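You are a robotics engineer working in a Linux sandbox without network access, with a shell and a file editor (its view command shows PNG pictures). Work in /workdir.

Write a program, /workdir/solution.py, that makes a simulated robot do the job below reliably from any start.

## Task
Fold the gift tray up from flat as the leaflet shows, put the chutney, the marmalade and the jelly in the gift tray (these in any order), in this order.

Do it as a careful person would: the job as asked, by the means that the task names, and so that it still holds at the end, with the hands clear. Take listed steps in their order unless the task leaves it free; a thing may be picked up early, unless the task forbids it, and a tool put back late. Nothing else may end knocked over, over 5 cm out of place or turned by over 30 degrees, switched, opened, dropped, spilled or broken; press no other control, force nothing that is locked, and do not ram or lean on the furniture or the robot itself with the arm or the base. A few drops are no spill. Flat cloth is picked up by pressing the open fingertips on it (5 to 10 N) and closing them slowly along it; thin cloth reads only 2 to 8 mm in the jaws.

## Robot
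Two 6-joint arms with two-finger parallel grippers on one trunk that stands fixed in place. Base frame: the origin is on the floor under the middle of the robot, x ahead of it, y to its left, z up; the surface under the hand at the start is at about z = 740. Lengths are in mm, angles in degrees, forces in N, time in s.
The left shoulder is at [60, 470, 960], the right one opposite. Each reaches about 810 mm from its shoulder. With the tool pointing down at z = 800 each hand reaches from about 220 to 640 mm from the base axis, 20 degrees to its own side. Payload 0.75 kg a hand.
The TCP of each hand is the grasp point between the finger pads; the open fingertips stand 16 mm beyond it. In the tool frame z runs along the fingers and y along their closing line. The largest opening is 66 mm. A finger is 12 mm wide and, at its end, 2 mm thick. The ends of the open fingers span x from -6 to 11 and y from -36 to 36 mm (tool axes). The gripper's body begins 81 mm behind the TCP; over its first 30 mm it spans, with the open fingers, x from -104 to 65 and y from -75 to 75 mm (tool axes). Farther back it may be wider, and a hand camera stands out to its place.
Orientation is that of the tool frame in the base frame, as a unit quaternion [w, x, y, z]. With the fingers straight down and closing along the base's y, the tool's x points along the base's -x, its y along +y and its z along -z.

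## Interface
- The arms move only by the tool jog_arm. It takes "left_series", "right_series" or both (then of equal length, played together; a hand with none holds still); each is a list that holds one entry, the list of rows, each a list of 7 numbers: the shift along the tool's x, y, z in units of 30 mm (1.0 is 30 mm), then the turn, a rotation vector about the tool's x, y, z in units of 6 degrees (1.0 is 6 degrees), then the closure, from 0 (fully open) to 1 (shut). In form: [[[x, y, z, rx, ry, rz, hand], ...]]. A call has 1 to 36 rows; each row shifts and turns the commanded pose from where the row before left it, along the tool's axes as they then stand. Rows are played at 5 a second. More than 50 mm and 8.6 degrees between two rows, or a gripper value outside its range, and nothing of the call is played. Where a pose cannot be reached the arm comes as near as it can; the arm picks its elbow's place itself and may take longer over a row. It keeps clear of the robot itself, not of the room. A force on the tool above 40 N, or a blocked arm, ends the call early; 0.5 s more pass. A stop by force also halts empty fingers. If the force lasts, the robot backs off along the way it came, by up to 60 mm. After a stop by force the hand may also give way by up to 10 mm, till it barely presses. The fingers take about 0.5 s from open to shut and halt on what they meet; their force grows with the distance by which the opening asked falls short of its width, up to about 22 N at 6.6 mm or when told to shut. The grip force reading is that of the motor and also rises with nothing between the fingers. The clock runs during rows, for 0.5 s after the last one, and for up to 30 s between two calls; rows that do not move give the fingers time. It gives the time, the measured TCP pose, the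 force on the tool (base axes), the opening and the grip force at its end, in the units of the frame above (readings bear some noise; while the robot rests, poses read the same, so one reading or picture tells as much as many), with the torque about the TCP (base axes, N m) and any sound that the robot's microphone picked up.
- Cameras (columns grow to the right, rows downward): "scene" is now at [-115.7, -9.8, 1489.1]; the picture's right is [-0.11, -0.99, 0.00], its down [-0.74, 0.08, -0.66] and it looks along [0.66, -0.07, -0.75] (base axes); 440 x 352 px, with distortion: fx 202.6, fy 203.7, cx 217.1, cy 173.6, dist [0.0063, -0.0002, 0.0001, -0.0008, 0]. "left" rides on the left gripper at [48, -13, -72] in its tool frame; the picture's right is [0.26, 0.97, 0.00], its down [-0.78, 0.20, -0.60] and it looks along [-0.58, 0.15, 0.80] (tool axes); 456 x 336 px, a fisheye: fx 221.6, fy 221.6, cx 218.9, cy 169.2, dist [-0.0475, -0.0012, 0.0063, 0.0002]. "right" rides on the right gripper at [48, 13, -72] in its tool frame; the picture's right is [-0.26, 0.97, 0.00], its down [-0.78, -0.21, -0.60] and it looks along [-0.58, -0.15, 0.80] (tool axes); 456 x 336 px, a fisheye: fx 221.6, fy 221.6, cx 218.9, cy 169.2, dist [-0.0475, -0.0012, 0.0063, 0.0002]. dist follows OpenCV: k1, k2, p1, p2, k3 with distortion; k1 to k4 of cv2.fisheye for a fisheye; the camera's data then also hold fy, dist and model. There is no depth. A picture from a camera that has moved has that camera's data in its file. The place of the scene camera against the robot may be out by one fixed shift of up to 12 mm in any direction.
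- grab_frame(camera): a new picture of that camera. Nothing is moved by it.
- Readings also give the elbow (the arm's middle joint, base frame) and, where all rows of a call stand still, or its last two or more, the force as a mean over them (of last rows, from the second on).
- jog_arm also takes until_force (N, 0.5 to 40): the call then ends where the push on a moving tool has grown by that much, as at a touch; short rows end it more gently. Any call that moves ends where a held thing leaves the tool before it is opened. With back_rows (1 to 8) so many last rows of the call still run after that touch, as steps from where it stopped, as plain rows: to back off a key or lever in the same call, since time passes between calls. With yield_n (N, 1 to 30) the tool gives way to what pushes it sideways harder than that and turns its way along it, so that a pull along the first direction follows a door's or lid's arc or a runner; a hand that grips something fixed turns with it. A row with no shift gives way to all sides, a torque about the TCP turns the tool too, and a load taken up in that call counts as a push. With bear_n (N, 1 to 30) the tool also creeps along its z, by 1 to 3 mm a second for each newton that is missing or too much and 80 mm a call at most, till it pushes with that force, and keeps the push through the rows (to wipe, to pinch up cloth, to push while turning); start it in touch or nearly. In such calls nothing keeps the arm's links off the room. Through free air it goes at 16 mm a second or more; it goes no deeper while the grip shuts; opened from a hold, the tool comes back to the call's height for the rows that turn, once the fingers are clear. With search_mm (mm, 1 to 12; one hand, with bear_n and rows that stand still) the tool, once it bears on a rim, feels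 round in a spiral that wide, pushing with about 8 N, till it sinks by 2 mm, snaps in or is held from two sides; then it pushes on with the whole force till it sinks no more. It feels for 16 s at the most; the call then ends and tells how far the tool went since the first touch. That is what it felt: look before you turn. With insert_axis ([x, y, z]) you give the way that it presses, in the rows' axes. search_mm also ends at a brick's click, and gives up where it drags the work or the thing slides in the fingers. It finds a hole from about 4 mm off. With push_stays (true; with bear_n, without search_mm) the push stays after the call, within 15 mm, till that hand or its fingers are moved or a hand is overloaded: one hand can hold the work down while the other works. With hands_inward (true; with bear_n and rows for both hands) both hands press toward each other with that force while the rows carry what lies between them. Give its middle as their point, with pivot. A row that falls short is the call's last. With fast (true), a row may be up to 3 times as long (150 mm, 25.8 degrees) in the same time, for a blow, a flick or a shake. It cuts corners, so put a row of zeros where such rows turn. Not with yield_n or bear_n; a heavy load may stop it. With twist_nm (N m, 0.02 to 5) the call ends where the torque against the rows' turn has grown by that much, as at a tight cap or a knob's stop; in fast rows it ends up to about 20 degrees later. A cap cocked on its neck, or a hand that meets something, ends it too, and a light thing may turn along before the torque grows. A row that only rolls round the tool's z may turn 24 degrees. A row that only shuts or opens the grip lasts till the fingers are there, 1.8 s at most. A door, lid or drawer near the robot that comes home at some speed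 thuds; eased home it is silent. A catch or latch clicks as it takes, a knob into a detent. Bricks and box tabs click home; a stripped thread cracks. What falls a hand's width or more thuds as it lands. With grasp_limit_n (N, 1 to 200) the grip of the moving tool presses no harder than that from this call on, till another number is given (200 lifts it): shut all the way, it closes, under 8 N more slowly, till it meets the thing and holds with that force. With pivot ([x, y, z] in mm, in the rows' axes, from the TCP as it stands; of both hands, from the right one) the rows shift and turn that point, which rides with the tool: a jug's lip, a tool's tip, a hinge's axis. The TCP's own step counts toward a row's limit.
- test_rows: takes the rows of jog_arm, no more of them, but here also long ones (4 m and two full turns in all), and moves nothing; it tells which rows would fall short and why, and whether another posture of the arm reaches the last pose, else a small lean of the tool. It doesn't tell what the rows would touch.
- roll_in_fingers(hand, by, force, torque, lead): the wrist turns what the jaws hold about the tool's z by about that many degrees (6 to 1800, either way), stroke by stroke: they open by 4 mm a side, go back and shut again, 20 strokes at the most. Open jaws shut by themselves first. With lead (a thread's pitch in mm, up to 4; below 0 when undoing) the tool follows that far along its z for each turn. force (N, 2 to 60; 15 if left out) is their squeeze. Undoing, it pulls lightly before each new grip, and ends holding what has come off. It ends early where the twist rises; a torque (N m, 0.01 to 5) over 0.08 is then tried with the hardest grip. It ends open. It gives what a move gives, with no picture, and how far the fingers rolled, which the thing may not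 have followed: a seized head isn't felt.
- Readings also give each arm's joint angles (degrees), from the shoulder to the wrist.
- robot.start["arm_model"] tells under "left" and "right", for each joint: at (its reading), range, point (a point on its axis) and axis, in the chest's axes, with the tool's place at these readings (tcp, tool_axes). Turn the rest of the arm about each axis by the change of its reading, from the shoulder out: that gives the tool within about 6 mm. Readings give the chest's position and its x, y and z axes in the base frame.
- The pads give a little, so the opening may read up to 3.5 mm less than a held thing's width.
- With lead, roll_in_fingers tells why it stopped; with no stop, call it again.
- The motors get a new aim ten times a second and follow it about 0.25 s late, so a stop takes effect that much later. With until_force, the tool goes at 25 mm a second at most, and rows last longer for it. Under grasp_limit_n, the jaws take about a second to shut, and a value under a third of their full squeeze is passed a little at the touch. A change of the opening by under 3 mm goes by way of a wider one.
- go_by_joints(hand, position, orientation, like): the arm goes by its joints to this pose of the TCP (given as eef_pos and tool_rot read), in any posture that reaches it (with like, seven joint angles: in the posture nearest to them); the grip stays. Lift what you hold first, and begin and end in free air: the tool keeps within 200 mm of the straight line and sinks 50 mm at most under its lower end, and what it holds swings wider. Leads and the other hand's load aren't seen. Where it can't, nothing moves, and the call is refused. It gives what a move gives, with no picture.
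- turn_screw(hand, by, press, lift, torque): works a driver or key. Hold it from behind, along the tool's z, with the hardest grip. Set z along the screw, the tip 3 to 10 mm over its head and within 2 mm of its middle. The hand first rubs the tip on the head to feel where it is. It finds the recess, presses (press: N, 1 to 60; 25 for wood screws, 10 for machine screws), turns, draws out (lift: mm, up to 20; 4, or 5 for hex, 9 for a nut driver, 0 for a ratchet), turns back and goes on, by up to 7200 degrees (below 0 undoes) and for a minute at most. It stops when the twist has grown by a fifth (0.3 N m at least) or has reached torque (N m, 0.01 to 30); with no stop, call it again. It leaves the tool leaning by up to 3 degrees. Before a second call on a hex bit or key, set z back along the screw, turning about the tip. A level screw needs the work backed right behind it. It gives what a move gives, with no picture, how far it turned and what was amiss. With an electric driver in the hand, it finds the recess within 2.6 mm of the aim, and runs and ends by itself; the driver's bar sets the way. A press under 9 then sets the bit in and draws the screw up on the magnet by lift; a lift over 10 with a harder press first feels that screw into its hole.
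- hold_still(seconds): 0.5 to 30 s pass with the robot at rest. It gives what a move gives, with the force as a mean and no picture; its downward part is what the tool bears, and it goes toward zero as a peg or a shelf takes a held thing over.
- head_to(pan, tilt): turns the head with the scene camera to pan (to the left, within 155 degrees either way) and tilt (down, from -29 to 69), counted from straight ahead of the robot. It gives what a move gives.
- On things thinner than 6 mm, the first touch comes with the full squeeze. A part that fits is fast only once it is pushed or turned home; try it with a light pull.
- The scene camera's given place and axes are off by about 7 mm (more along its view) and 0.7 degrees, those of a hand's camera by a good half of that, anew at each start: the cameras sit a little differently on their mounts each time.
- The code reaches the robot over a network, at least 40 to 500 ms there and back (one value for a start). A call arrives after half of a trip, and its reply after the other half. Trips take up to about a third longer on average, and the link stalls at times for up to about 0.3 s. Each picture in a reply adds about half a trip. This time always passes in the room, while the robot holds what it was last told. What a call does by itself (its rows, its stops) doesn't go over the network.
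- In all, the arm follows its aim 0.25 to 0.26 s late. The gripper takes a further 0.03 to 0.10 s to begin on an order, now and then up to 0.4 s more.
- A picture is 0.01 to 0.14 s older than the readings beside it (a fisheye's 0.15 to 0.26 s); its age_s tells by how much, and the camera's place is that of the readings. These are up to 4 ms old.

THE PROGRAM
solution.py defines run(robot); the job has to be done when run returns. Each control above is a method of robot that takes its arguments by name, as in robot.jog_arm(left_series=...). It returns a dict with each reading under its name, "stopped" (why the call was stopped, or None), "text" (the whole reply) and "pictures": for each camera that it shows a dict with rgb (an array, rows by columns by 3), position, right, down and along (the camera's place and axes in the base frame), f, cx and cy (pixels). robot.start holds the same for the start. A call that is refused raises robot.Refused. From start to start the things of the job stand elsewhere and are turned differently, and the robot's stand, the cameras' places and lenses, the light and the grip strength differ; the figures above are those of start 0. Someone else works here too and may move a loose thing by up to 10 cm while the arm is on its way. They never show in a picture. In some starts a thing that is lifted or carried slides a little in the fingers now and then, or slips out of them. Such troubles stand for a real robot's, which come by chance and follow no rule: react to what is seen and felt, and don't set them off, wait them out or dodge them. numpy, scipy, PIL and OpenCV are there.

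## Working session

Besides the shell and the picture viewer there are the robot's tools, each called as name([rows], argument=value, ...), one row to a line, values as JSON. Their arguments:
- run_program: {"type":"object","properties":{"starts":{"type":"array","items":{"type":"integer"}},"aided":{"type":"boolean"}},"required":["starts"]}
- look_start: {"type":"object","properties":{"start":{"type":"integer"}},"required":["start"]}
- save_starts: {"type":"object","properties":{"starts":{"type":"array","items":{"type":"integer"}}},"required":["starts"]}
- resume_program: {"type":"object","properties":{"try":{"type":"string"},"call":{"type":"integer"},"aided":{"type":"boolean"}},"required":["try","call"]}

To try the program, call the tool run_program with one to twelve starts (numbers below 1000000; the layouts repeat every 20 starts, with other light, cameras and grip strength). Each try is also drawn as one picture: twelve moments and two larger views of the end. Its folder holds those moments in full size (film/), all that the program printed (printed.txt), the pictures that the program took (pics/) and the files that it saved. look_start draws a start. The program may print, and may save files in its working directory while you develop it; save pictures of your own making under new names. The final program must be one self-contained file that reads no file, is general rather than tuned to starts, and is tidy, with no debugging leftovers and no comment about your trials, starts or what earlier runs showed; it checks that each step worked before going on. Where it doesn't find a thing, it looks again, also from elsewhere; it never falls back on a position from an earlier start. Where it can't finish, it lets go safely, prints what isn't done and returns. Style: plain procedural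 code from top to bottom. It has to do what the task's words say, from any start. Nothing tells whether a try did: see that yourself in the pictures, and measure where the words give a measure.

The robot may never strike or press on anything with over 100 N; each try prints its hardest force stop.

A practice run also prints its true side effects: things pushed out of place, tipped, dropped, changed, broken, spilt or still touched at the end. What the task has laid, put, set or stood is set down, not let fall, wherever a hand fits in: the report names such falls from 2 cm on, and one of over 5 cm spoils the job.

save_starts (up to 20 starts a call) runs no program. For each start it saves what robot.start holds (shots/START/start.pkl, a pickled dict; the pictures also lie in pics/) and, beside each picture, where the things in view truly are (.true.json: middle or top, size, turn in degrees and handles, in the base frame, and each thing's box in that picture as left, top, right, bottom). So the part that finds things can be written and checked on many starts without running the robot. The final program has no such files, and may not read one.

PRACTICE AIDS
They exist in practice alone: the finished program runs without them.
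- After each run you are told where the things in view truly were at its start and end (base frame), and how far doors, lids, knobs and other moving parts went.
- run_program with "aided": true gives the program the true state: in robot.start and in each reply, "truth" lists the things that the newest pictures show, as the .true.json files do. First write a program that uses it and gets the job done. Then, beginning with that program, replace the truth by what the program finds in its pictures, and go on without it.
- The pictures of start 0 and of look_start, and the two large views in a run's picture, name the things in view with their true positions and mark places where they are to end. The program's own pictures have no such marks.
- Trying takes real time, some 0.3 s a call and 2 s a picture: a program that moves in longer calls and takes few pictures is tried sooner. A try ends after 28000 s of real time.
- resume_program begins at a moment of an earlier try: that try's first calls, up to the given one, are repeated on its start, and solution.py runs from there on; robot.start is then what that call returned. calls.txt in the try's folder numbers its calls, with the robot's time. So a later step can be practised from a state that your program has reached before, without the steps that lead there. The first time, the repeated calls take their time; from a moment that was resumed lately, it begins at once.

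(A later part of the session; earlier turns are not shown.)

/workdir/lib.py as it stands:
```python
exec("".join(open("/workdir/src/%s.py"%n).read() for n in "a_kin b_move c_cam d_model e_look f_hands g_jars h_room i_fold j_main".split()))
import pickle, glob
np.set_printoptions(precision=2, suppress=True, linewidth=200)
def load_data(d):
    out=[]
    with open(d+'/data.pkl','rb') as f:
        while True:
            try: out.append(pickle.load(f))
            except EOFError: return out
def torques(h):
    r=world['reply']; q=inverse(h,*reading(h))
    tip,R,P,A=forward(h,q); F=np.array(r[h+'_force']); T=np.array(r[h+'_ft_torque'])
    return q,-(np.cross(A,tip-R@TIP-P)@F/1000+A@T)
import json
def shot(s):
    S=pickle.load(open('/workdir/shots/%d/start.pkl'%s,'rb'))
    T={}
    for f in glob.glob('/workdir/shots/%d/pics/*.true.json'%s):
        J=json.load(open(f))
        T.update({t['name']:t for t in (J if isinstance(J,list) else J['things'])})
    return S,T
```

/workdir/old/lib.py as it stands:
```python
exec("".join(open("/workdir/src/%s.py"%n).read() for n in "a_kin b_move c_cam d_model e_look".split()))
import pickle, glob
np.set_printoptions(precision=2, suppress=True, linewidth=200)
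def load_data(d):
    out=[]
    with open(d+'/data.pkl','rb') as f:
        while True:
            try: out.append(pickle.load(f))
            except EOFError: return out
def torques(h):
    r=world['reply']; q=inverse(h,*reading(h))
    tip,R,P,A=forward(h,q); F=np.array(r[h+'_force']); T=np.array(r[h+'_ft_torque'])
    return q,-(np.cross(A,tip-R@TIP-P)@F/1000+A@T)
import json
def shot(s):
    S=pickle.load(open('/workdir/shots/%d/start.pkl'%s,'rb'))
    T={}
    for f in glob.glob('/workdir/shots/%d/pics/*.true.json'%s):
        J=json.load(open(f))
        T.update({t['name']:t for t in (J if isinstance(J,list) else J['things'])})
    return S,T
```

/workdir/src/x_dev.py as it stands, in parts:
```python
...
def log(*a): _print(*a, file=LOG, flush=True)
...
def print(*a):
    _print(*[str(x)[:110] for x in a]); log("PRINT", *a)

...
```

run_program(starts=[0,3,7,9,11,14], aided=true)

```text
start 0: the program ran to its end; ended at 751 s after 332 calls; force stops 3, the hardest at 41 N; side effects: none; picture: runs/033_start0/film.png
truly, at the start (base frame, mm): gift tray middle [491.0, -93.0, 741.0], turned 85.0 degrees; chutney middle [350.0, 295.0, 771.0], turned 95.0 degrees; gift tray inside top [487.0, -92.0, 743.0], turned 85.0 degrees; marmalade middle [350.0, -329.0, 771.0], turned 153.0 degrees; jelly middle [350.0, -497.0, 771.0], turned 42.0 degrees; gift tray right back ear middle [422.0, 56.0, 741.0], turned to -0.0 degrees (shut 90.0, open 0.0); gift tray back wall middle [409.0, -86.0, 741.0], turned to -0.0 degrees (shut 90.0, open 0.0); gift tray right outer wall middle [502.0, 51.0, 741.0], turned to 0.0 degrees (shut 90.0, open 0.0); gift tray right wall top middle [504.0, 76.0, 741.0], turned to -0.0 degrees (shut 90.0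, open 0.0); gift tray right inner wall middle [506.0, 102.0, 741.0], turned to -0.0 degrees (shut 90.0, open 0.0); gift tray left back ear middle [400.0, -229.0, 741.0], turned to 0.0 degrees (shut 90.0, open 0.0); gift tray left inner wall middle [476.0, -287.0, 741.0], turned to -0.0 degrees (shut 90.0, open 0.0); gift tray left wall top middle [478.0, -261.0, 741.0], turned to -0.0 degrees (shut 90.0, open 0.0); gift tray right front ear middle [582.0, 44.0, 741.0], turned to 0.0 degrees (shut 90.0, open 0.0); gift tray left outer wall middle [480.0, -236.0, 741.0], turned to 0.0 degrees (shut 90.0, open 0.0); gift tray front wall middle [572.0, -99.0, 741.0], turned to -0.0 degrees (shut 90.0, open 0.0)
truly, at the end (base frame, mm): gift tray middle [394.0, -19.0, 741.0], turned 90.0 degrees; chutney middle [496.0, 306.0, 771.0], turned 105.0 degrees; gift tray inside top [390.0, -19.0, 743.0], turned 90.0 degrees; marmalade middle [356.0, -369.0, 771.0], turned 146.0 degrees; jelly middle [350.0, -497.0, 771.0], turned 42.0 degrees; gift tray right inner wall middle [395.0, 117.0, 792.0], turned to 43.7 degrees (shut 90.0, open 0.0); gift tray right wall top middle [395.0, 135.0, 775.0], turned to 54.8 degrees (shut 90.0, open 0.0); gift tray right front ear middle [430.0, 98.0, 765.0], turned to 90.8 degrees (shut 90.0, open 0.0); gift tray right back ear middle [359.0, 99.0, 765.0], turned to 88.7 degrees (shut 90.0, open 0.0); gift tray right outer wall middle [395.0, 119.0, 757.0], turned to 42.1 degrees (shut 90.0, open 0.0); gift tray front wall middle [455.0, -19.0, 764.0], turned to 85.0 degrees (shut 90.0, open 0.0); gift tray back wall middle [334.0, -19.0, 764.0], turned to 85.7 degrees (shut 90.0, open 0.0); gift tray left front ear middle [429.0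, -137.0, 765.0], turned to 88.7 degrees (shut 90.0, open 0.0); gift tray left back ear middle [359.0, -139.0, 765.0], turned to 84.1 degrees (shut 90.0, open 0.0); gift tray left outer wall middle [394.0, -163.0, 742.0], turned to 0.8 degrees (shut 90.0, open 0.0); gift tray left wall top middle [394.0, -188.0, 742.0], turned to 0.0 degrees (shut 90.0, open 0.0)
truly, parts that move: gift tray right back ear turns from 90 (shut) to 0 (open) degrees: -0 at the start, -76.4 to 171.1 on the way, 88.7 at the end; gift tray back wall turns from 90 (shut) to 0 (open) degrees: -0 at the start, -0 to 160.3 on the way, 85.7 at the end; gift tray right outer wall turns from 90 (shut) to 0 (open) degrees: 0 at the start, 0 to 91 on the way, 42.1 at the end; gift tray right wall top turns from 90 (shut) to 0 (open) degrees: -0 at the start, -0.2 to 97.8 on the way, 54.8 at the end; gift tray right inner wall turns from 90 (shut) to 0 (open) degrees: -0 at the start, -0 to 80.6 on the way, 43.7 at the end; gift tray left back ear turns from 90 (shut) to 0 (open) degrees: 0 at the start, -76.4 to 163.3 on the way, 84.1 at the end; gift tray left inner wall turns from 90 (shut) to 0 (open) degrees: -0 at the start, -0 to -0 on the way, -0 at the end; gift tray left wall top turns from 90 (shut) to 0 (open) degrees: -0 at the start, -0 to -0 on the way, 0 at the end
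roll the left end in: not done yet
roll the left end in: something is under the right hand
roll the left end in: stopped in row 4 (left hand): the force on the tool passed its limit at 41 N (the readin
roll the left end in: stopped in row 4 (left hand): the force on the tool passed its limit at 40 N (the readin
roll the left end in: stopped in row 4 (left hand): the force on the tool passed its limit at 40 N (the readin
Stopped: could not roll the left end in. Not done: folding the tray, putting the chutney in, putting the marma

start 3: the program ran to its end; ended at 588 s after 258 calls; force stops 1, the hardest at 43 N; side effects: none; picture: runs/033_start3/film.png
truly, at the start (base frame, mm): gift tray middle [407.0, -40.0, 741.0], turned 117.0 degrees; chutney middle [294.0, 260.0, 771.0], turned 179.0 degrees; gift tray inside top [403.0, -41.0, 743.0], turned 117.0 degrees; marmalade middle [399.0, -308.0, 771.0], turned -144.0 degrees; jelly middle [621.0, -388.0, 771.0], turned 175.0 degrees; gift tray left back ear middle [400.0, -203.0, 741.0], turned to 0.0 degrees (shut 90.0, open 0.0); gift tray left inner wall middle [495.0, -213.0, 741.0], turned to -0.0 degrees (shut 90.0, open 0.0); gift tray left wall top middle [483.0, -191.0, 741.0], turned to -0.0 degrees (shut 90.0, open 0.0); gift tray left outer wall middle [472.0, -168.0, 741.0], turned to 0.0 degrees (shut 90.0, open 0.0); gift tray right outer wall middle [342.0, 88.0, 741.0], turned to 0.0 degrees (shut 90.0, open 0.0); gift tray left front ear middle [543.0, -131.0, 741.0], turned to -0.0 degrees (shut 90.0, open 0.0); gift tray right wall top middle [330.0, 112.0, 741.0], turned to -0.0 degrees (shut 90.0, open 0.0); gift tray right back ear middle [271.0, 52.0, 741.0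], turned to -0.0 degrees (shut 90.0, open 0.0); gift tray right inner wall middle [319.0, 134.0, 741.0], turned to -0.0 degrees (shut 90.0, open 0.0); gift tray right front ear middle [414.0, 124.0, 741.0], turned to 0.0 degrees (shut 90.0, open 0.0); gift tray back wall middle [334.0, -76.0, 741.0], turned to -0.0 degrees (shut 90.0, open 0.0)
truly, at the end (base frame, mm): gift tray middle [397.0, -6.0, 741.0], turned 100.0 degrees; chutney middle [355.0, 341.0, 771.0], turned -164.0 degrees; gift tray inside top [394.0, -7.0, 743.0], turned 100.0 degrees; marmalade middle [385.0, -340.0, 771.0], turned -150.0 degrees; jelly middle [621.0, -388.0, 771.0], turned 175.0 degrees; gift tray front wall middle [457.0, 4.0, 764.0], turned to 85.4 degrees (shut 90.0, open 0.0); gift tray back wall middle [338.0, -16.0, 764.0], turned to 86.7 degrees (shut 90.0, open 0.0); gift tray right inner wall middle [375.0, 123.0, 798.0], turned to 31.1 degrees (shut 90.0, open 0.0); gift tray right front ear middle [412.0, 116.0, 765.0], turned to 88.5 degrees (shut 90.0, open 0.0); gift tray right back ear middle [343.0, 104.0, 764.0], turned to 88.2 degrees (shut 90.0, open 0.0); gift tray right outer wall middle [375.0, 127.0, 759.0], turned to 51.1 degrees (shut 90.0, open 0.0); gift tray left front ear middle [452.0, -116.0, 765.0], turned to 89.8 degrees (shut 90.0, open 0.0); gift tray left back ear middle [383.0, -130.0, 764.0], turned to 84.4 degrees (shut 90.0, open 0.0); gift tray left outer wall middle [422.0, -148.0, 742.0], turned to 0.7 degrees (shut 90.0, open 0.0); gift tray left wall top middle [426.0, -173.0, 742.0], turned to 0.4 degrees (shut 90.0, open 0.0); gift tray left inner wall middle [430.0, -198.0, 743.0], turned to 0.4 degrees (shut 90.0, open 0.0)
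truly, parts that move: gift tray left back ear turns from 90 (shut) to 0 (open) degrees: 0 at the start, -78.3 to 163.3 on the way, 84.4 at the end; gift tray left inner wall turns from 90 (shut) to 0 (open) degrees: -0 at the start, -0 to 0.4 on the way, 0.4 at the end; gift tray left wall top turns from 90 (shut) to 0 (open) degrees: -0 at the start, -0 to 0.4 on the way, 0.4 at the end; gift tray left outer wall turns from 90 (shut) to 0 (open) degrees: 0 at the start, 0 to 2.2 on the way, 0.7 at the end; gift tray right outer wall turns from 90 (shut) to 0 (open) degrees: 0 at the start, 0 to 90.7 on the way, 51.1 at the end; gift tray left front ear turns from 90 (shut) to 0 (open) degrees: -0 at the start, -76.1 to 172 on the way, 89.8 at the end; gift tray right wall top turns from 90 (shut) to 0 (open) degrees: -0 at the start, -0 to 98.8 on the way, 55 at the end; gift tray right back ear turns from 90 (shut) to 0 (open) degrees: -0 at the start, -78.3 to 170.3 on the way, 88.2 at the end
loosen the left end: left hand out of reach, approached as far as the arm can: row 9 (row 9: the arm can't tak
roll the left end in: stopped in row 8 (left hand): the force on the tool passed its limit at 43 N (the readin
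roll the left end in: the left camera doesn't make out the tray
roll the left end in: the left camera doesn't make out the tray
roll the left end in: the left camera doesn't make out the tray
roll the left end in: the left camera doesn't make out the tray
Stopped: could not roll the left end in. Not done: folding the tray, putting the chutney in, putting the marma

start 7: the program ran to its end; ended at 773 s after 337 calls; force stops 2, the hardest at 45 N; side effects: none; picture: runs/033_start7/film.png
truly, at the start (base frame, mm): gift tray middle [373.0, -82.0, 741.0], turned -87.0 degrees; chutney middle [445.0, 258.0, 771.0], turned -23.0 degrees; gift tray inside top [377.0, -82.0, 743.0], turned -87.0 degrees; marmalade middle [546.0, -201.0, 771.0], turned 76.0 degrees; jelly middle [421.0, -435.0, 771.0], turned 110.0 degrees; gift tray right inner wall middle [384.0, -276.0, 741.0], turned to -0.0 degrees (shut 90.0, open 0.0); gift tray right wall top middle [383.0, -251.0, 741.0], turned to -0.0 degrees (shut 90.0, open 0.0); gift tray right back ear middle [461.0, -220.0, 741.0], turned to -0.0 degrees (shut 90.0, open 0.0); gift tray right outer wall middle [381.0, -225.0, 741.0], turned to 0.0 degrees (shut 90.0, open 0.0); gift tray left wall top middle [362.0, 87.0, 741.0], turned to -0.0 degrees (shut 90.0, open 0.0); gift tray left inner wall middle [361.0, 113.0, 741.0], turned to -0.0 degrees (shut 90.0, open 0.0); gift tray left outer wall middle [364.0, 61.0, 741.0], turned to 0.0 degrees (shut 90.0, open 0.0); gift tray left front ear middle [284.0, 56.0, 741.0], turned to -0.0 degrees (shut 90.0, open 0.0); gift tray right front ear middle [301.0, -229.0, 741.0], turned to 0.0 degrees (shut 90.0, open 0.0); gift tray left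 back ear middle [444.0, 66.0, 741.0], turned to 0.0 degrees (shut 90.0, open 0.0); gift tray front wall middle [291.0, -87.0, 741.0], turned to -0.0 degrees (shut 90.0, open 0.0)
truly, at the end (base frame, mm): gift tray middle [393.0, -1.0, 741.0], turned -89.0 degrees; chutney middle [487.0, 306.0, 771.0], turned -12.0 degrees; gift tray inside top [397.0, -1.0, 743.0], turned -89.0 degrees; marmalade middle [564.0, -279.0, 771.0], turned 69.0 degrees; jelly middle [421.0, -435.0, 771.0], turned 110.0 degrees; gift tray left inner wall middle [390.0, 157.0, 778.0], turned to 41.2 degrees (shut 90.0, open 0.0); gift tray left wall top middle [390.0, 165.0, 755.0], turned to 59.7 degrees (shut 90.0, open 0.0); gift tray left outer wall middle [391.0, 142.0, 747.0], turned to 13.0 degrees (shut 90.0, open 0.0); gift tray left back ear middle [430.0, 117.0, 768.0], turned to 90.7 degrees (shut 90.0, open 0.0); gift tray left front ear middle [356.0, 117.0, 765.0], turned to 88.2 degrees (shut 90.0, open 0.0); gift tray back wall middle [458.0, 1.0, 764.0], turned to 76.7 degrees (shut 90.0, open 0.0); gift tray front wall middle [333.0, -2.0, 764.0], turned to 85.3 degrees (shut 90.0, open 0.0); gift tray right back ear middle [435.0, -118.0, 768.0], turned to 88.1 degrees (shut 90.0, open 0.0); gift tray right front ear middle [360.0, -120.0, 765.0], turned to 87.3 degrees (shut 90.0, open 0.0); gift tray right outer wall middle [396.0, -144.0, 742.0], turned to 1.0 degrees (shut 90.0, open 0.0); gift tray right inner wall middle [397.0, -195.0, 743.0], turned to -0.0 degrees (shut 90.0, open 0.0)
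truly, parts that move: gift tray right inner wall turns from 90 (shut) to 0 (open) degrees: -0 at the start, -0 to -0 on the way, -0 at the end; gift tray right wall top turns from 90 (shut) to 0 (open) degrees: -0 at the start, -0 to -0 on the way, -0 at the end; gift tray right back ear turns from 90 (shut) to 0 (open) degrees: -0 at the start, -76.3 to 170.9 on the way, 88.1 at the end; gift tray right outer wall turns from 90 (shut) to 0 (open) degrees: 0 at the start, 0 to 1.3 on the way, 1 at the end; gift tray left wall top turns from 90 (shut) to 0 (open) degrees: -0 at the start, -0.2 to 114.9 on the way, 59.7 at the end; gift tray left inner wall turns from 90 (shut) to 0 (open) degrees: -0 at the start, -0 to 84.7 on the way, 41.2 at the end; gift tray left outer wall turns from 90 (shut) to 0 (open) degrees: 0 at the start, -0.1 to 91 on the way, 13 at the end; gift tray left front ear turns from 90 (shut) to 0 (open) degrees: -0 at the start, -76.8 to 169.6 on the way, 88.2 at the end
roll the left end in: stopped in row 7 (left hand): the force on the tool passed its limit at 45 N (the readin
roll the left end in: the left camera doesn't make out the tray
roll the left end in: stopped in row 6 (left hand): the force on the tool passed its limit at 41 N (the readin
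roll the left end in: not done yet
roll the left end in: not done yet
Stopped: could not roll the left end in. Not done: folding the tray, putting the chutney in, putting the marma

start 9: the program ran to its end; ended at 744 s after 286 calls; force stops 1, the hardest at 40 N; side effects: none; picture: runs/033_start9/film.png
truly, at the start (base frame, mm): gift tray middle [414.0, -152.0, 741.0], turned -87.0 degrees; chutney middle [370.0, 199.0, 771.0], turned -56.0 degrees; gift tray inside top [418.0, -152.0, 743.0], turned -87.0 degrees; marmalade middle [429.0, -459.0, 771.0], turned -95.0 degrees; jelly middle [551.0, -465.0, 771.0], turned -159.0 degrees; gift tray left front ear middle [326.0, -14.0, 741.0], turned to -0.0 degrees (shut 90.0, open 0.0); gift tray left outer wall middle [406.0, -9.0, 741.0], turned to 0.0 degrees (shut 90.0, open 0.0); gift tray left wall top middle [404.0, 17.0, 741.0], turned to -0.0 degrees (shut 90.0, open 0.0); gift tray left inner wall middle [403.0, 42.0, 741.0], turned to -0.0 degrees (shut 90.0, open 0.0); gift tray front wall middle [332.0, -157.0, 741.0], turned to -0.0 degrees (shut 90.0, open 0.0); gift tray left back ear middle [486.0, -5.0, 741.0], turned to 0.0 degrees (shut 90.0, open 0.0); gift tray back wall middle [495.0, -148.0, 741.0], turned to -0.0 degrees (shut 90.0, open 0.0); gift tray right front ear middle [341.0, -300.0, 741.0], turned to 0.0 degrees (shut 90.0, open 0.0); gift tray right inner wall middle [424.0, -347.0, 741.0], turned to -0.0 degrees (shut 90.0, open 0.0); gift tray right wall top middle [423.0, -322.0, 741.0], turned to -0.0 degrees (shut 90.0, open 0.0); gift tray right outer wall middle [421.0, -296.0, 741.0], turned to 0.0 degrees (shut 90.0, open 0.0)
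truly, at the end (base frame, mm): gift tray middle [391.0, -23.0, 741.0], turned -87.0 degrees; chutney middle [358.0, 345.0, 771.0], turned -36.0 degrees; gift tray inside top [395.0, -22.0, 743.0], turned -87.0 degrees; marmalade middle [429.0, -459.0, 771.0], turned -95.0 degrees; jelly middle [551.0, -465.0, 771.0], turned -159.0 degrees; gift tray left wall top middle [384.0, 126.0, 780.0], turned to 54.1 degrees (shut 90.0, open 0.0); gift tray left inner wall middle [385.0, 106.0, 794.0], turned to 45.1 degrees (shut 90.0, open 0.0); gift tray back wall middle [452.0, -20.0, 764.0], turned to 86.4 degrees (shut 90.0, open 0.0); gift tray left outer wall middle [385.0, 112.0, 759.0], turned to 50.6 degrees (shut 90.0, open 0.0); gift tray front wall middle [331.0, -25.0, 764.0], turned to 86.8 degrees (shut 90.0, open 0.0); gift tray left back ear middle [421.0, 97.0, 764.0], turned to 88.8 degrees (shut 90.0, open 0.0); gift tray left front ear middle [351.0, 94.0, 764.0], turned to 88.7 degrees (shut 90.0, open 0.0); gift tray right back ear middle [431.0, -138.0, 764.0], turned to 90.4 degrees (shut 90.0, open 0.0); gift tray right front ear middle [362.0, -143.0, 764.0], turned to 86.3 degrees (shut 90.0, open 0.0); gift tray right outer wall middle [398.0, -166.0, 742.0], turned to 0.8 degrees (shut 90.0, open 0.0); gift tray right wall top middle [399.0, -192.0, 742.0], turned to 0.0 degrees (shut 90.0, open 0.0)
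truly, parts that move: gift tray left front ear turns from 90 (shut) to 0 (open) degrees: -0 at the start, -78.6 to 170.3 on the way, 88.7 at the end; gift tray left outer wall turns from 90 (shut) to 0 (open) degrees: 0 at the start, 0 to 91.2 on the way, 50.6 at the end; gift tray left wall top turns from 90 (shut) to 0 (open) degrees: -0 at the start, -0.2 to 98.8 on the way, 54.1 at the end; gift tray left inner wall turns from 90 (shut) to 0 (open) degrees: -0 at the start, -0 to 80.4 on the way, 45.1 at the end; gift tray front wall turns from 90 (shut) to 0 (open) degrees: -0 at the start, -0 to 160.9 on the way, 86.8 at the end; gift tray left back ear turns from 90 (shut) to 0 (open) degrees: 0 at the start, -76 to 172 on the way, 88.8 at the end; gift tray back wall turns from 90 (shut) to 0 (open) degrees: -0 at the start, -0 to 160.2 on the way, 86.4 at the end; gift tray right front ear turns from 90 (shut) to 0 (open) degrees: 0 at the start, -78.6 to 166.5 on the way, 86.3 at the end
roll the left end in: stopped in row 8 (left hand): the force on the tool passed its limit at 40 N (the readin
roll the left end in: the left camera doesn't make out the tray
roll the left end in: the left camera doesn't make out the tray
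roll the left end in: the left camera doesn't make out the tray
roll the left end in: the left camera doesn't make out the tray
Stopped: could not roll the left end in. Not done: folding the tray, putting the chutney in, putting the marma

start 11: the program ran to its end; ended at 768 s after 321 calls; force stops 3, the hardest at 42 N; side effects: none; picture: runs/033_start11/film.png
truly, at the start (base frame, mm): gift tray middle [455.0, 53.0, 741.0], turned -81.0 degrees; chutney middle [309.0, 114.0, 771.0], turned 47.0 degrees; gift tray inside top [459.0, 53.0, 743.0], turned -81.0 degrees; marmalade middle [392.0, -318.0, 771.0], turned 77.0 degrees; jelly middle [393.0, -455.0, 771.0], turned -56.0 degrees; gift tray front wall middle [375.0, 40.0, 741.0], turned to -0.0 degrees (shut 90.0, open 0.0); gift tray left front ear middle [354.0, 181.0, 741.0], turned to -0.0 degrees (shut 90.0, open 0.0); gift tray left outer wall middle [433.0, 194.0, 741.0], turned to 0.0 degrees (shut 90.0, open 0.0); gift tray left wall top middle [429.0, 220.0, 741.0], turned to -0.0 degrees (shut 90.0, open 0.0); gift tray left inner wall middle [425.0, 245.0, 741.0], turned to -0.0 degrees (shut 90.0, open 0.0); gift tray back wall middle [536.0, 65.0, 741.0], turned to -0.0 degrees (shut 90.0, open 0.0); gift tray left back ear middle [513.0, 206.0, 741.0], turned to 0.0 degrees (shut 90.0, open 0.0); gift tray right front ear middle [398.0, -101.0, 741.0], turned to 0.0 degrees (shut 90.0, open 0.0); gift tray right outer wall middle [478.0, -89.0, 741.0], turned to 0.0 degrees (shut 90.0, open 0.0); gift tray right wall top middle [482.0, -115.0, 741.0], turned to -0.0 degrees (shut 90.0, open 0.0); gift tray right inner wall middle [486.0, -140.0, 741.0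], turned to -0.0 degrees (shut 90.0, open 0.0)
truly, at the end (base frame, mm): gift tray middle [397.0, -12.0, 741.0], turned -88.0 degrees; chutney middle [294.0, 329.0, 771.0], turned 69.0 degrees; gift tray inside top [401.0, -11.0, 743.0], turned -88.0 degrees; marmalade middle [392.0, -318.0, 771.0], turned 77.0 degrees; jelly middle [393.0, -455.0, 771.0], turned -56.0 degrees; gift tray left inner wall middle [391.0, 117.0, 795.0], turned to 42.7 degrees (shut 90.0, open 0.0); gift tray left wall top middle [390.0, 137.0, 780.0], turned to 53.3 degrees (shut 90.0, open 0.0); gift tray left back ear middle [427.0, 107.0, 765.0], turned to 90.9 degrees (shut 90.0, open 0.0); gift tray left outer wall middle [391.0, 123.0, 759.0], turned to 50.6 degrees (shut 90.0, open 0.0); gift tray left front ear middle [357.0, 105.0, 764.0], turned to 88.3 degrees (shut 90.0, open 0.0); gift tray back wall middle [457.0, -9.0, 764.0], turned to 85.4 degrees (shut 90.0, open 0.0); gift tray front wall middle [336.0, -14.0, 764.0], turned to 86.6 degrees (shut 90.0, open 0.0); gift tray right back ear middle [437.0, -128.0, 765.0], turned to 88.8 degrees (shut 90.0, open 0.0); gift tray right front ear middle [367.0, -132.0, 764.0], turned to 86.7 degrees (shut 90.0, open 0.0); gift tray right outer wall middle [403.0, -155.0, 742.0], turned to 0.7 degrees (shut 90.0, open 0.0); gift tray right wall top middle [404.0, -181.0, 742.0], turned to 0.2 degrees (shut 90.0, open 0.0)
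truly, parts that move: gift tray front wall turns from 90 (shut) to 0 (open) degrees: -0 at the start, -0 to 160.6 on the way, 86.6 at the end; gift tray left front ear turns from 90 (shut) to 0 (open) degrees: -0 at the start, -77.6 to 169.9 on the way, 88.3 at the end; gift tray left outer wall turns from 90 (shut) to 0 (open) degrees: 0 at the start, 0 to 90.7 on the way, 50.6 at the end; gift tray left wall top turns from 90 (shut) to 0 (open) degrees: -0 at the start, -0 to 97.8 on the way, 53.3 at the end; gift tray left inner wall turns from 90 (shut) to 0 (open) degrees: -0 at the start, -0 to 83.2 on the way, 42.7 at the end; gift tray back wall turns from 90 (shut) to 0 (open) degrees: -0 at the start, -0 to 160.2 on the way, 85.4 at the end; gift tray left back ear turns from 90 (shut) to 0 (open) degrees: 0 at the start, -75.8 to 172 on the way, 90.9 at the end; gift tray right front ear turns from 90 (shut) to 0 (open) degrees: 0 at the start, -77.6 to 168.5 on the way, 86.7 at the end
loosen the far wall: not done yet
roll the left end in: not done yet
roll the left end in: something is under the right hand
roll the left end in: stopped in row 5 (left hand): the force on the tool passed its limit at 40 N (the readin
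roll the left end in: stopped in row 5 (left hand): the force on the tool passed its limit at 42 N (the readin
roll the left end in: stopped in row 4 (left hand): the force on the tool passed its limit at 42 N (the readin
Stopped: could not roll the left end in. Not done: folding the tray, putting the chutney in, putting the marma

start 14: the program ran to its end; ended at 82 s after 59 calls; force stops 0; side effects: none; picture: runs/033_start14/film.png
truly, at the start (base frame, mm): gift tray middle [491.0, -179.0, 741.0], turned -80.0 degrees; chutney middle [434.0, 73.0, 771.0], turned 75.0 degrees; gift tray inside top [495.0, -178.0, 743.0], turned -80.0 degrees; marmalade middle [345.0, -353.0, 771.0], turned 4.0 degrees; jelly middle [288.0, -150.0, 771.0], turned -35.0 degrees; gift tray right front ear middle [437.0, -333.0, 741.0], turned to 0.0 degrees (shut 90.0, open 0.0); gift tray front wall middle [411.0, -193.0, 741.0], turned to -0.0 degrees (shut 90.0, open 0.0); gift tray right outer wall middle [516.0, -320.0, 741.0], turned to 0.0 degrees (shut 90.0, open 0.0); gift tray right wall top middle [520.0, -346.0, 741.0], turned to -0.0 degrees (shut 90.0, open 0.0); gift tray right inner wall middle [524.0, -371.0, 741.0], turned to -0.0 degrees (shut 90.0, open 0.0); gift tray left front ear middle [388.0, -52.0, 741.0], turned to -0.0 degrees (shut 90.0, open 0.0); gift tray left inner wall middle [458.0, 13.0, 741.0], turned to -0.0 degrees (shut 90.0, open 0.0); gift tray left wall top middle [462.0, -12.0, 741.0], turned to -0.0 degrees (shut 90.0, open 0.0); gift tray left outer wall middle [467.0, -37.0, 741.0], turned to 0.0 degrees (shut 90.0, open 0.0); gift tray right back ear middle [595.0, -306.0, 741.0], turned to -0.0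 degrees (shut 90.0, open 0.0); gift tray back wall middle [572.0, -165.0, 741.0], turned to -0.0 degrees (shut 90.0, open 0.0)
truly, at the end (base frame, mm): gift tray middle [491.0, -179.0, 741.0], turned -80.0 degrees; chutney middle [434.0, 73.0, 771.0], turned 75.0 degrees; gift tray inside top [495.0, -178.0, 743.0], turned -80.0 degrees; marmalade middle [295.0, -356.0, 771.0], turned 9.0 degrees; jelly middle [342.0, 318.0, 771.0], turned 9.0 degrees; gift tray right front ear middle [437.0, -333.0, 741.0], turned to 0.0 degrees (shut 90.0, open 0.0); gift tray right inner wall middle [524.0, -371.0, 741.0], turned to -0.0 degrees (shut 90.0, open 0.0); gift tray right wall top middle [520.0, -346.0, 741.0], turned to -0.0 degrees (shut 90.0, open 0.0); gift tray right outer wall middle [516.0, -320.0, 741.0], turned to 0.0 degrees (shut 90.0, open 0.0); gift tray front wall middle [411.0, -193.0, 741.0], turned to -0.0 degrees (shut 90.0, open 0.0); gift tray left inner wall middle [458.0, 13.0, 741.0], turned to -0.0 degrees (shut 90.0, open 0.0); gift tray left wall top middle [462.0, -12.0, 741.0], turned to -0.0 degrees (shut 90.0, open 0.0); gift tray right back ear middle [595.0, -306.0, 741.0], turned to -0.0 degrees (shut 90.0, open 0.0); gift tray left front ear middle [388.0, -52.0, 741.0], turned to -0.0 degrees (shut 90.0, open 0.0); gift tray left outer wall middle [467.0, -37.0, 741.0], turned to 0.0 degrees (shut 90.0, open 0.0); gift tray left back ear middle [546.0, -24.0, 741.0], turned to 0.0 degrees (shut 90.0, open 0.0)
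truly, parts that move: gift tray right front ear turns from 90 (shut) to 0 (open) degrees: 0 at the start, 0 to 0 on the way, 0 at the end; gift tray front wall turns from 90 (shut) to 0 (open) degrees: -0 at the start, -0 to -0 on the way, -0 at the end; gift tray right outer wall turns from 90 (shut) to 0 (open) degrees: 0 at the start, 0 to 0 on the way, 0 at the end; gift tray right wall top turns from 90 (shut) to 0 (open) degrees: -0 at the start, -0 to -0 on the way, -0 at the end; gift tray right inner wall turns from 90 (shut) to 0 (open) degrees: -0 at the start, -0 to -0 on the way, -0 at the end; gift tray left front ear turns from 90 (shut) to 0 (open) degrees: -0 at the start, -0 to -0 on the way, -0 at the end; gift tray left inner wall turns from 90 (shut) to 0 (open) degrees: -0 at the start, -0 to -0 on the way, -0 at the end; gift tray left wall top turns from 90 (shut) to 0 (open) degrees: -0 at the start, -0 to -0 on the way, -0 at the end
loosen the far wall: left hand out of reach, approached as far as the arm can: row 29 (row 29: joint 6 at its 
loosen the far wall: left hand out of reach, approached as far as the arm can: row 3 (row 3: the arm can't tak
loosen the far wall: left hand out of reach, approached as far as the arm can: row 3 (row 3: the arm can't tak
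loosen the far wall: left hand out of reach, approached as far as the arm can: row 3 (row 3: the arm can't tak
loosen the far wall: left hand out of reach, approached as far as the arm can: row 3 (row 3: the arm can't tak
Stopped: could not loosen the far wall. Not done: folding the tray, putting the chutney in, putting the marmal
```

```bash
cd /workdir; cat > lg.sh <<'E'
# sh lg.sh RUN_startS "from-regex" nlines
awk "/$2/,0" runs/$1/log.txt | grep -v "look_round\|survey\|hover:\|hold:\|touch:\|take_stock\|let_go\|inspect:\|finger_bes" | cut -c1-${4:-130} | head -$3
E
for s in 0 9 7; do echo S$s; sh lg.sh 033_start$s "== roll" 18; done
```

```text
S0
== roll the left end in call 196 t=479
  look 47 r 79 0.99 err[-4  2  1] dz2.8 tw [0.3 2.6] 
  touch r 1.1
  look 48 l 75 1.00 err[2 3 0] dz1.3 tw [ 0.3 -1. ] 
#206 roll_end:15 l[-1 238 14] e[-1 -1 0] w20 | 
  touch l 1.5
#209 roll_end:17 l[-1 151 85] e[-1 -2 2] w65 | Lo=78 Lr=18 Li=14 @[397 -1 1] 
#210 roll_end:17 l[-1 151 85] e[-1 -3 2] w65 | 
#211 roll_end:18 l[0 130 71] e[0 0 3] w65 | nl=94 fl=97 Lo=91 Lr=29 Li=18 
#212 roll_end:19 l[0 117 54] e[0 -2 2] w45 | nl=91 fl=92 Lr=63 
#213 roll_end:20 l[0 110 45] e[0 -3 5] w32 | nl=97 Lo=89 Lr=84 
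#214 roll_end:21 l[1 108 38] e[1 -5 7] w24 | N=86 nl=92 Lr=97 Li=22 
#215 roll_end:22 l[0 112 31] e[0 -3 5] w20 | nl=89 fl=89 Li=50 !! ['stopped in row 2 (left hand): the held thing left the tool; th
#216 roll_end:22 l[0 113 30] e[0 -2 4] w15 | Li=60 
#217 roll_end:25 l[-1 114 26] e[-1 -4 2] w17 | Li=62 
#218 roll_end:26 l[0 113 25] e[0 -4 15] w17 | 
#219 roll_end:28 l[0 114 27] e[0 -4 2] w17 | Lr=95 Li=64 @[396 2 1] 
#220 roll_end:29 l[-1 114 27] e[-1 -3 1] w17 | 
S9
== roll the left end in call 182 t=514
  look 44 r 106 0.99 err[-1  0 -1] dz3.7 tw [0.8 1.2] 
  touch r 2.6
  look 45 l 48 1.00 err[-13   0  -5] dz3.0 tw [-2.4  3. ] 
#192 roll_end:15 l[0 240 13] e[0 2 -1] w20 | 
  touch l 2.4
#195 roll_end:17 l[2 151 84] e[2 -3 1] w66 | Lo=75 Lr=20 Li=16 @[394 -2 4] 
#196 roll_end:17 l[2 151 84] e[2 -3 1] w66 | 
#197 roll_end:18 l[2 130 69] e[2 0 1] w66 | nl=96 fl=100 Lo=91 Lr=28 Li=19 
#198 roll_end:19 l[2 116 52] e[2 -2 0] w44 | nl=92 fl=92 Lo=90 Lr=65 
#199 roll_end:20 l[3 108 45] e[3 -5 5] w32 | N=84 nl=102 Lr=82 
#200 roll_end:21 l[3 107 36] e[3 -6 5] w24 | N=87 F=86 nl=94 Lr=99 Li=29 
#201 roll_end:22 l[2 109 32] e[2 -6 6] w19 | nl=89 fl=89 Li=49 !! ['stopped in row 2 (left hand): the held thing left the tool; th
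#202 roll_end:22 l[0 113 27] e[0 -2 1] w17 | Li=60 @[393 2 3] 
#203 roll_end:25 l[0 113 27] e[0 -4 3] w16 | Lr=94 Li=66 
#204 roll_end:26 l[0 113 27] e[0 -5 17] w15 | Lr=90 Li=70 
#205 roll_end:28 l[1 114 30] e[1 -4 3] w15 | Li=73 
#206 roll_end:29 l[3 113 31] e[3 -4 5] w16 | Li=69 @[396 1 3] 
S7
== roll the left end in call 176 t=439
  look 43 r 101 0.99 err[-2  1  0] dz4.1 tw [1.1 0.4] 
  touch r 1.2
  look 44 l 87 0.99 err[-2  0  0] dz0.2 tw [ 2.6 -1.5] 
#186 roll_end:15 l[0 241 15] e[0 2 1] w20 | 
  touch l 1.0
#189 roll_end:17 l[-1 149 85] e[-1 -4 2] w66 | Lo=82 Lr=16 Li=12 
#190 roll_end:17 l[-1 149 85] e[-1 -4 2] w66 | 
#191 roll_end:18 l[1 128 72] e[1 -1 4] w66 | nl=93 fl=94 Lo=91 Lr=33 Li=17 
#192 roll_end:19 l[2 115 54] e[2 -3 2] w45 | nl=89 fl=91 Lo=89 Lr=66 
#193 roll_end:20 l[2 110 46] e[2 -3 6] w32 | nl=96 Lo=86 Lr=86 
#194 roll_end:21 l[2 108 43] e[2 -5 12] w25 | N=85 nl=100 fl=98 Lo=91 Li=20 
#195 roll_end:22 l[2 113 34] e[2 -2 8] w16 | N=86 nl=93 fl=93 Lr=99 Li=50 
#196 roll_end:25 l[2 114 33] e[2 -4 9] w14 | nl=90 fl=90 Lo=89 Li=59 
#197 roll_end:26 l[2 114 33] e[2 -4 23] w14 | !! ['stopped in row 7 (left hand): the force on the tool passed its limit at 45 N (t
PRINT roll the left end in: stopped in row 7 (left hand): the force on the tool passed its limit at 45 N (the readings are from af
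  look 46 l 133 0.68 err[-1 -8  0] dz1.0 tw [ 2.2 -1.4] Lo=46(50) Lr=0(55) Li=0(31)
  look 47 r 51 0.65 err[-2  0  0] dz4.0 tw [1.2 0.4] Lr=0(55) Li=0(31)
```

```bash
cd /workdir; cut -c1-150 runs/033_start14/log.txt | grep -v "set_down\|take_stock" | head -42; python3 - <<'E'
from lib import *
for run in ('033_start14','033_start3'):
    D=load_data('runs/'+run); k=0
    for i,(r,a) in enumerate(D):
        if 'out of reach' in r['text']:
            print([l for l in r['text'].split('\n') if 'reach' in l or 'left joints' in l], D[i-1][0]['left_joint angles'], r['left_joint angles'], a['left']['q']); k+=1
            if k>1: break
S,T=shot(0); print([(j['at'],j['range']) for j in S['arm_model']['left']['joints']] if 'joints' in S['arm_model']['left'] else S['arm_model']['left'])
E
```

```text
== loosen the far wall call 2 t=2
#3 look_round:1 | 
  survey 1 err[ 3 -6  0] edge 229 [ 4 -5] [ 1 -4] [ 2 -4] 
#5 pick_up:1 r[-175 -146 87] e[0 -1 -2] w66 | 
  jar 2 r marmalade moved 7.9 err [-2.  3.] dz1.8
#7 pick_up:7 r[-178 -136 74] e[-1 1 -2] w66 | 
#8 settle:10 r[-175 -138 78] e[1 -1 2] w66 | 
#9 settle:10 r[-175 -137 75] e[1 0 -1] w66 | 
  jar 3 r marmalade moved 1.6 err [-2.  2.] dz1.6
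#11 pick_up:12 r[-179 -138 31] e[-2 1 -3] w66 | 
#12 pick_up:13 r[-179 -138 31] e[-2 0 -3] w42 | 
#13 carry:13 r[-225 -135 61] e[0 1 1] w42 | mar[298 -356 800 0] 
  jar 4 r marmalade moved 3.9 err [-2.  2.] dz2.2
#24 pick_up:1 l[-195 60 89] e[-1 3 -3] w66 | 
  jar 5 l jelly moved 8.1 err [8. 2.] dz5.4
#26 pick_up:7 l[-188 62 81] e[0 0 2] w66 | 
#27 settle:10 l[-185 62 81] e[3 0 2] w66 | 
#28 settle:10 l[-188 62 77] e[-1 0 -2] w66 | 
#29 settle:10 l[-189 63 76] e[-2 1 -3] w66 | 
  jar 6 l jelly moved 2.0 err [6. 0.] dz5.4
#31 pick_up:12 l[-189 59 39] e[0 -2 3] w66 | 
#32 pick_up:13 l[-191 56 41] e[-2 -5 4] w40 | 
#33 carry:13 l[-48 511 64] e[-7 -22 1] w40 | jel[343 317 792 2] !! ['left hand out of reach, approached as far as the arm can: row 29 (row 29: joint 6
PRINT loosen the far wall: left hand out of reach, approached as far as the arm can: row 29 (row 29: joint 6 at its end (1 is at the shoulder); short 
#35 let_go:4 l[-47 511 64] e[1 0 1] w56 | jel[342 318 771 0] 
#36 let_go:6 l[-46 509 109] e[2 -2 4] w56 | 
#38 let_go:4 r[-220 -133 87] e[0 0 0] w66 | 
#39 let_go:6 r[-218 -132 108] e[2 1 3] w66 | 
#40 look_round:1 l[-49 517 116] e[37 -121 -104] w57 r[-220 -147 132] e[13 61 -88] w66 | !! ["left hand out of reach, approached as far as the arm can:
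PRINT loosen the far wall: left hand out of reach, approached as far as the arm can: row 3 (row 3: the arm can't take that pose from this posture; sho
#42 let_go:4 l[-48 517 116] e[0 0 0] w66 | 
#44 let_go:4 r[-219 -147 133] e[1 0 0] w66 | 
#45 look_round:1 l[-50 518 115] e[36 -120 -105] w66 r[-221 -162 157] e[12 47 -63] w66 | !! ["left hand out of reach, approached as far as the arm can:
PRINT loosen the far wall: left hand out of reach, approached as far as the arm can: row 3 (row 3: the arm can't take that pose from this posture; sho
#47 let_go:4 l[-49 518 115] e[0 0 0] w66 | 
#49 let_go:4 r[-220 -161 158] e[0 0 0] w66 | 
#50 look_round:1 l[-50 519 115] e[36 -120 -105] w66 r[-222 -178 182] e[11 31 -38] w66 | !! ["left hand out of reach, approached as far as the arm can:
PRINT loosen the far wall: left hand out of reach, approached as far as the arm can: row 3 (row 3: the arm can't take that pose from this posture; sho
#52 let_go:4 l[-49 519 115] e[0 0 0] w66 | 
#54 let_go:4 r[-222 -177 183] e[0 0 0] w66 | 
#55 look_round:1 l[-49 518 115] e[37 -121 -105] w66 r[-225 -194 205] e[8 15 -15] w66 | !! ["left hand out of reach, approached as far as the arm can: 
PRINT loosen the far wall: left hand out of reach, approached as far as the arm can: row 3 (row 3: the arm can't take that pose from this posture; sho
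['left hand out of reach, approached as far as the arm can: row 29 (row 29: joint 6 at its end (1 is at the shoulder); short by 5.0 mm and 0.0 degrees)', "left joints allow a turn about the tool's z of: [350.0, 0.0]"] [69.3, 53.5, 0.0, 66.4, 1.8, 19.3, -2.3] [29.8, 8.2, 0.0, 152.0, -171.8, 20.4, 173.1] [ -24.38    7.7   153.44 -180.     21.13  180.  ]
["left hand out of reach, approached as far as the arm can: row 3 (row 3: the arm can't take that pose from this posture; short by 7.0 mm and 2.0 degrees)", "left joints allow a turn about the tool's z of: [310.0, -70.0]"] [29.9, -3.1, 0.0, 150.6, -161.4, 8.8, 162.1] [28.7, -6.1, 0.0, 150.1, -138.0, 3.3, 139.8] [ -9.3  -18.29 126.39  -0.    71.9   -9.3 ]
["left hand out of reach, approached as far as the arm can: row 9 (row 9: the arm can't take that pose from this posture; short by 3.0 mm and 3.0 degrees)", "left joints allow a turn about the tool's z of: [100.0, -260.0]"] [62.3, 39.8, 0.0, 90.3, -12.0, 46.1, -13.4] [55.2, 26.4, 0.0, 117.6, 52.6, 7.4, -78.7] [ -48.66   27.66  129.78 -142.01   31.47  170.84]
{'at': [56.94, 40.89, 0.0, 45.1, 0.05, 95.52, 56.65], 'range': [[-175.0, 175.0], [-104.0, 70.0], [0.0, 0.0], [2.0, 178.0], [-175.0, 175.0], [-105.0, 126.0], [-175.0, 175.0]], 'point': [[60.0, 470.0, -48.1], [60.0, 470.0, 0.0], [60.0, 470.0, 0.0], [191.7, 267.7, 187.8], [300.5, 100.5, 201.8], [355.0, 16.9, 208.8], [353.4, 19.1, 104.1]], 'axis': [[0.0, 0.0, -1.0], [0.8381, 0.5455, 0.0], [0.0, 0.0, 0.0], [0.8381, 0.5455, 0.0], [-0.5442, 0.836, -0.0699], [0.8381, 0.5455, -0.0009], [0.0151, -0.0216, 0.9997]], 'slides': [False, False, False, False, False, False, False], 'tcp': [352.0, 21.2, 9.1], 'tool_axes': [[-0.9999, 0.0041, 0.0144], [0.0044, 0.9998, 0.0215], [-0.0143, 0.0216, -0.9997]]}
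```

```bash
cd /workdir; sh lg.sh 033_start3 "== loosen the left" 8; grep "  look" runs/033_start9/log.txt | grep " l " | cut -c1-70 | tail -14; for s in 0 3 7 9 11; do grep -h "loosen_wall:1[5-9]\|raise_wall:1[6-9]" runs/033_start$s/log.txt | sed 's/.*| //' | tr '\n' ';'; echo; done
```

```text
== loosen the left end call 173 t=418
  look 40 l 191 0.96 err[-6 -8 -3] dz1.8 tw [0.  2.2] 
#178 loosen_end:5 l[-61 77 8] e[0 -1 2] w2 | N=83 
#179 loosen_end:11 l[-61 87 36] e[0 -11 -8] w2 | Lo=21 Lr=5 Li=4 @[385 11 7] !! ["left hand out of reach, approached as far as the
PRINT loosen the left end: left hand out of reach, approached as far as the arm can: row 9 (row 9: the arm can't take that pose fr
  look 42 l 219 0.93 err[-8 -6 -2] dz0.5 tw [-0.2  2.4] Lo=4(6)
  look 43 l 182 0.93 err[-6 -9 -3] dz1.3 tw [0.3 2.1] 
#191 loosen_end:5 l[-58 75 7] e[2 -3 1] w2 | 
  look 26 l 93 0.82 err[ -7 -14  -4] dz2.5 tw [-1.3  3.1] nr=88(0) nl=
  look 27 l 178 0.76 err[-10  -1  -4] dz2.1 tw [-2.3  3.1] N=86(88) F=
  look 29 l 128 0.91 err[-7 -2 -4] dz4.6 tw [-2.4  2.9] nr=46(-40)
  look 31 l 166 0.79 err[-11  -1  -4] dz1.6 tw [-2.5  3.1] nr=46(-40)
  look 34 l 92 0.98 err[-8  0 -3] dz1.9 tw [-2.2  3.1] nr=46(-40)
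  look 35 l 171 0.74 err[-11  -2  -4] dz2.1 tw [-2.3  3.3] N=87(88) F=
  look 37 l 86 0.91 err[-8 -5 -4] dz5.3 tw [-2.5  2.8] nr=46(-40)
  look 41 l 212 0.93 err[-6 -8 -3] dz0.3 tw [-2.2  3.2] 
  look 42 l 176 0.88 err[-11  -3  -4] dz0.6 tw [-2.9  3.3] Lo=15(17)
  look 45 l 48 1.00 err[-13   0  -5] dz3.0 tw [-2.4  3. ] 
  look 47 l 151 0.88 err[-9 -5 -4] dz2.2 tw [-3.   3.2] Lo=50(51) Li=5
  look 51 l 143 0.91 err[-11  -5  -4] dz2.4 tw [-2.9  3.2] Lo=50(51) L
  look 55 l 131 0.85 err[-10  -6  -4] dz2.3 tw [-3.   3.2] Lo=49(51)
  look 59 l 138 0.86 err[-11  -5  -4] dz2.3 tw [-2.9  3.3] Lo=49(51)
N=4 F=42 Ro=2 Lo=2 @[419 3 -1] ;N=2 F=19 @[405 3 -1] ;F=15 ;N=36 F=29 @[390 0 0] ;N=14 F=20 @[400 0 1] ;;F=148 fr=-32 fl=-32 Ro=0 ;F=160 fr=-75 fl=-75 ;F=85 fr=-36 fl=-36 ;N=151 nr=-43 nl=-43 Lo=0 ;N=160 nr=-76 nl=-76 ;N=86 nr=-37 nl=-37 ;
N=4 F=40 Ro=2 @[404 3 7] ;N=1 F=12 Lo=2 @[391 1 7] ;;N=36 F=29 @[378 -3 8] ;N=11 F=19 @[389 -2 8] ;F=17 ;F=149 fr=-34 fl=-34 Lo=0 ;F=160 fr=-76 fl=-76 ;F=85 fr=-36 fl=-36 ;N=156 nr=-57 nl=-57 @[388 -1 9] ;N=161 nr=-78 nl=-78 ;N=87 nr=-39 nl=-39 ;
F=5 ;;;N=37 F=19 Lo=2 @[384 -8 2] ;N=12 F=12 @[395 -8 2] ;;F=148 fr=-29 fl=-29 Lo=0 ;F=160 fr=-76 fl=-76 ;F=85 fr=-36 fl=-36 ;N=152 nr=-46 nl=-46 ;N=160 nr=-77 nl=-77 ;N=86 nr=-37 nl=-37 ;
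N=4 F=39 Ro=2 @[417 -13 2] ;N=1 F=14 Lo=2 @[405 -13 2] ;;N=35 F=31 @[390 -19 3] ;N=13 F=18 @[400 -18 3] ;;F=148 fr=-32 fl=-32 Lo=0 @[400 -18 3] ;F=160 fr=-76 fl=-76 ;F=86 fr=-37 fl=-37 ;N=158 nr=-66 nl=-66 ;N=161 nr=-79 nl=-79 ;N=88 nr=-40 nl=-40 ;
;;;N=4 F=41 Ro=2 @[413 7 2] ;N=2 F=18 Lo=2 @[400 6 2] ;F=16 ;N=36 F=28 @[387 4 2] ;N=13 F=18 @[398 4 2] ;;F=150 fr=-37 fl=-37 Ro=0 Lo=0 @[397 5 3] ;F=160 fr=-76 fl=-76 ;F=85 fr=-36 fl=-36 ;N=154 nr=-52 nl=-52 ;N=161 nr=-78 nl=-78 ;N=87 nr=-38 nl=-38 ;
```

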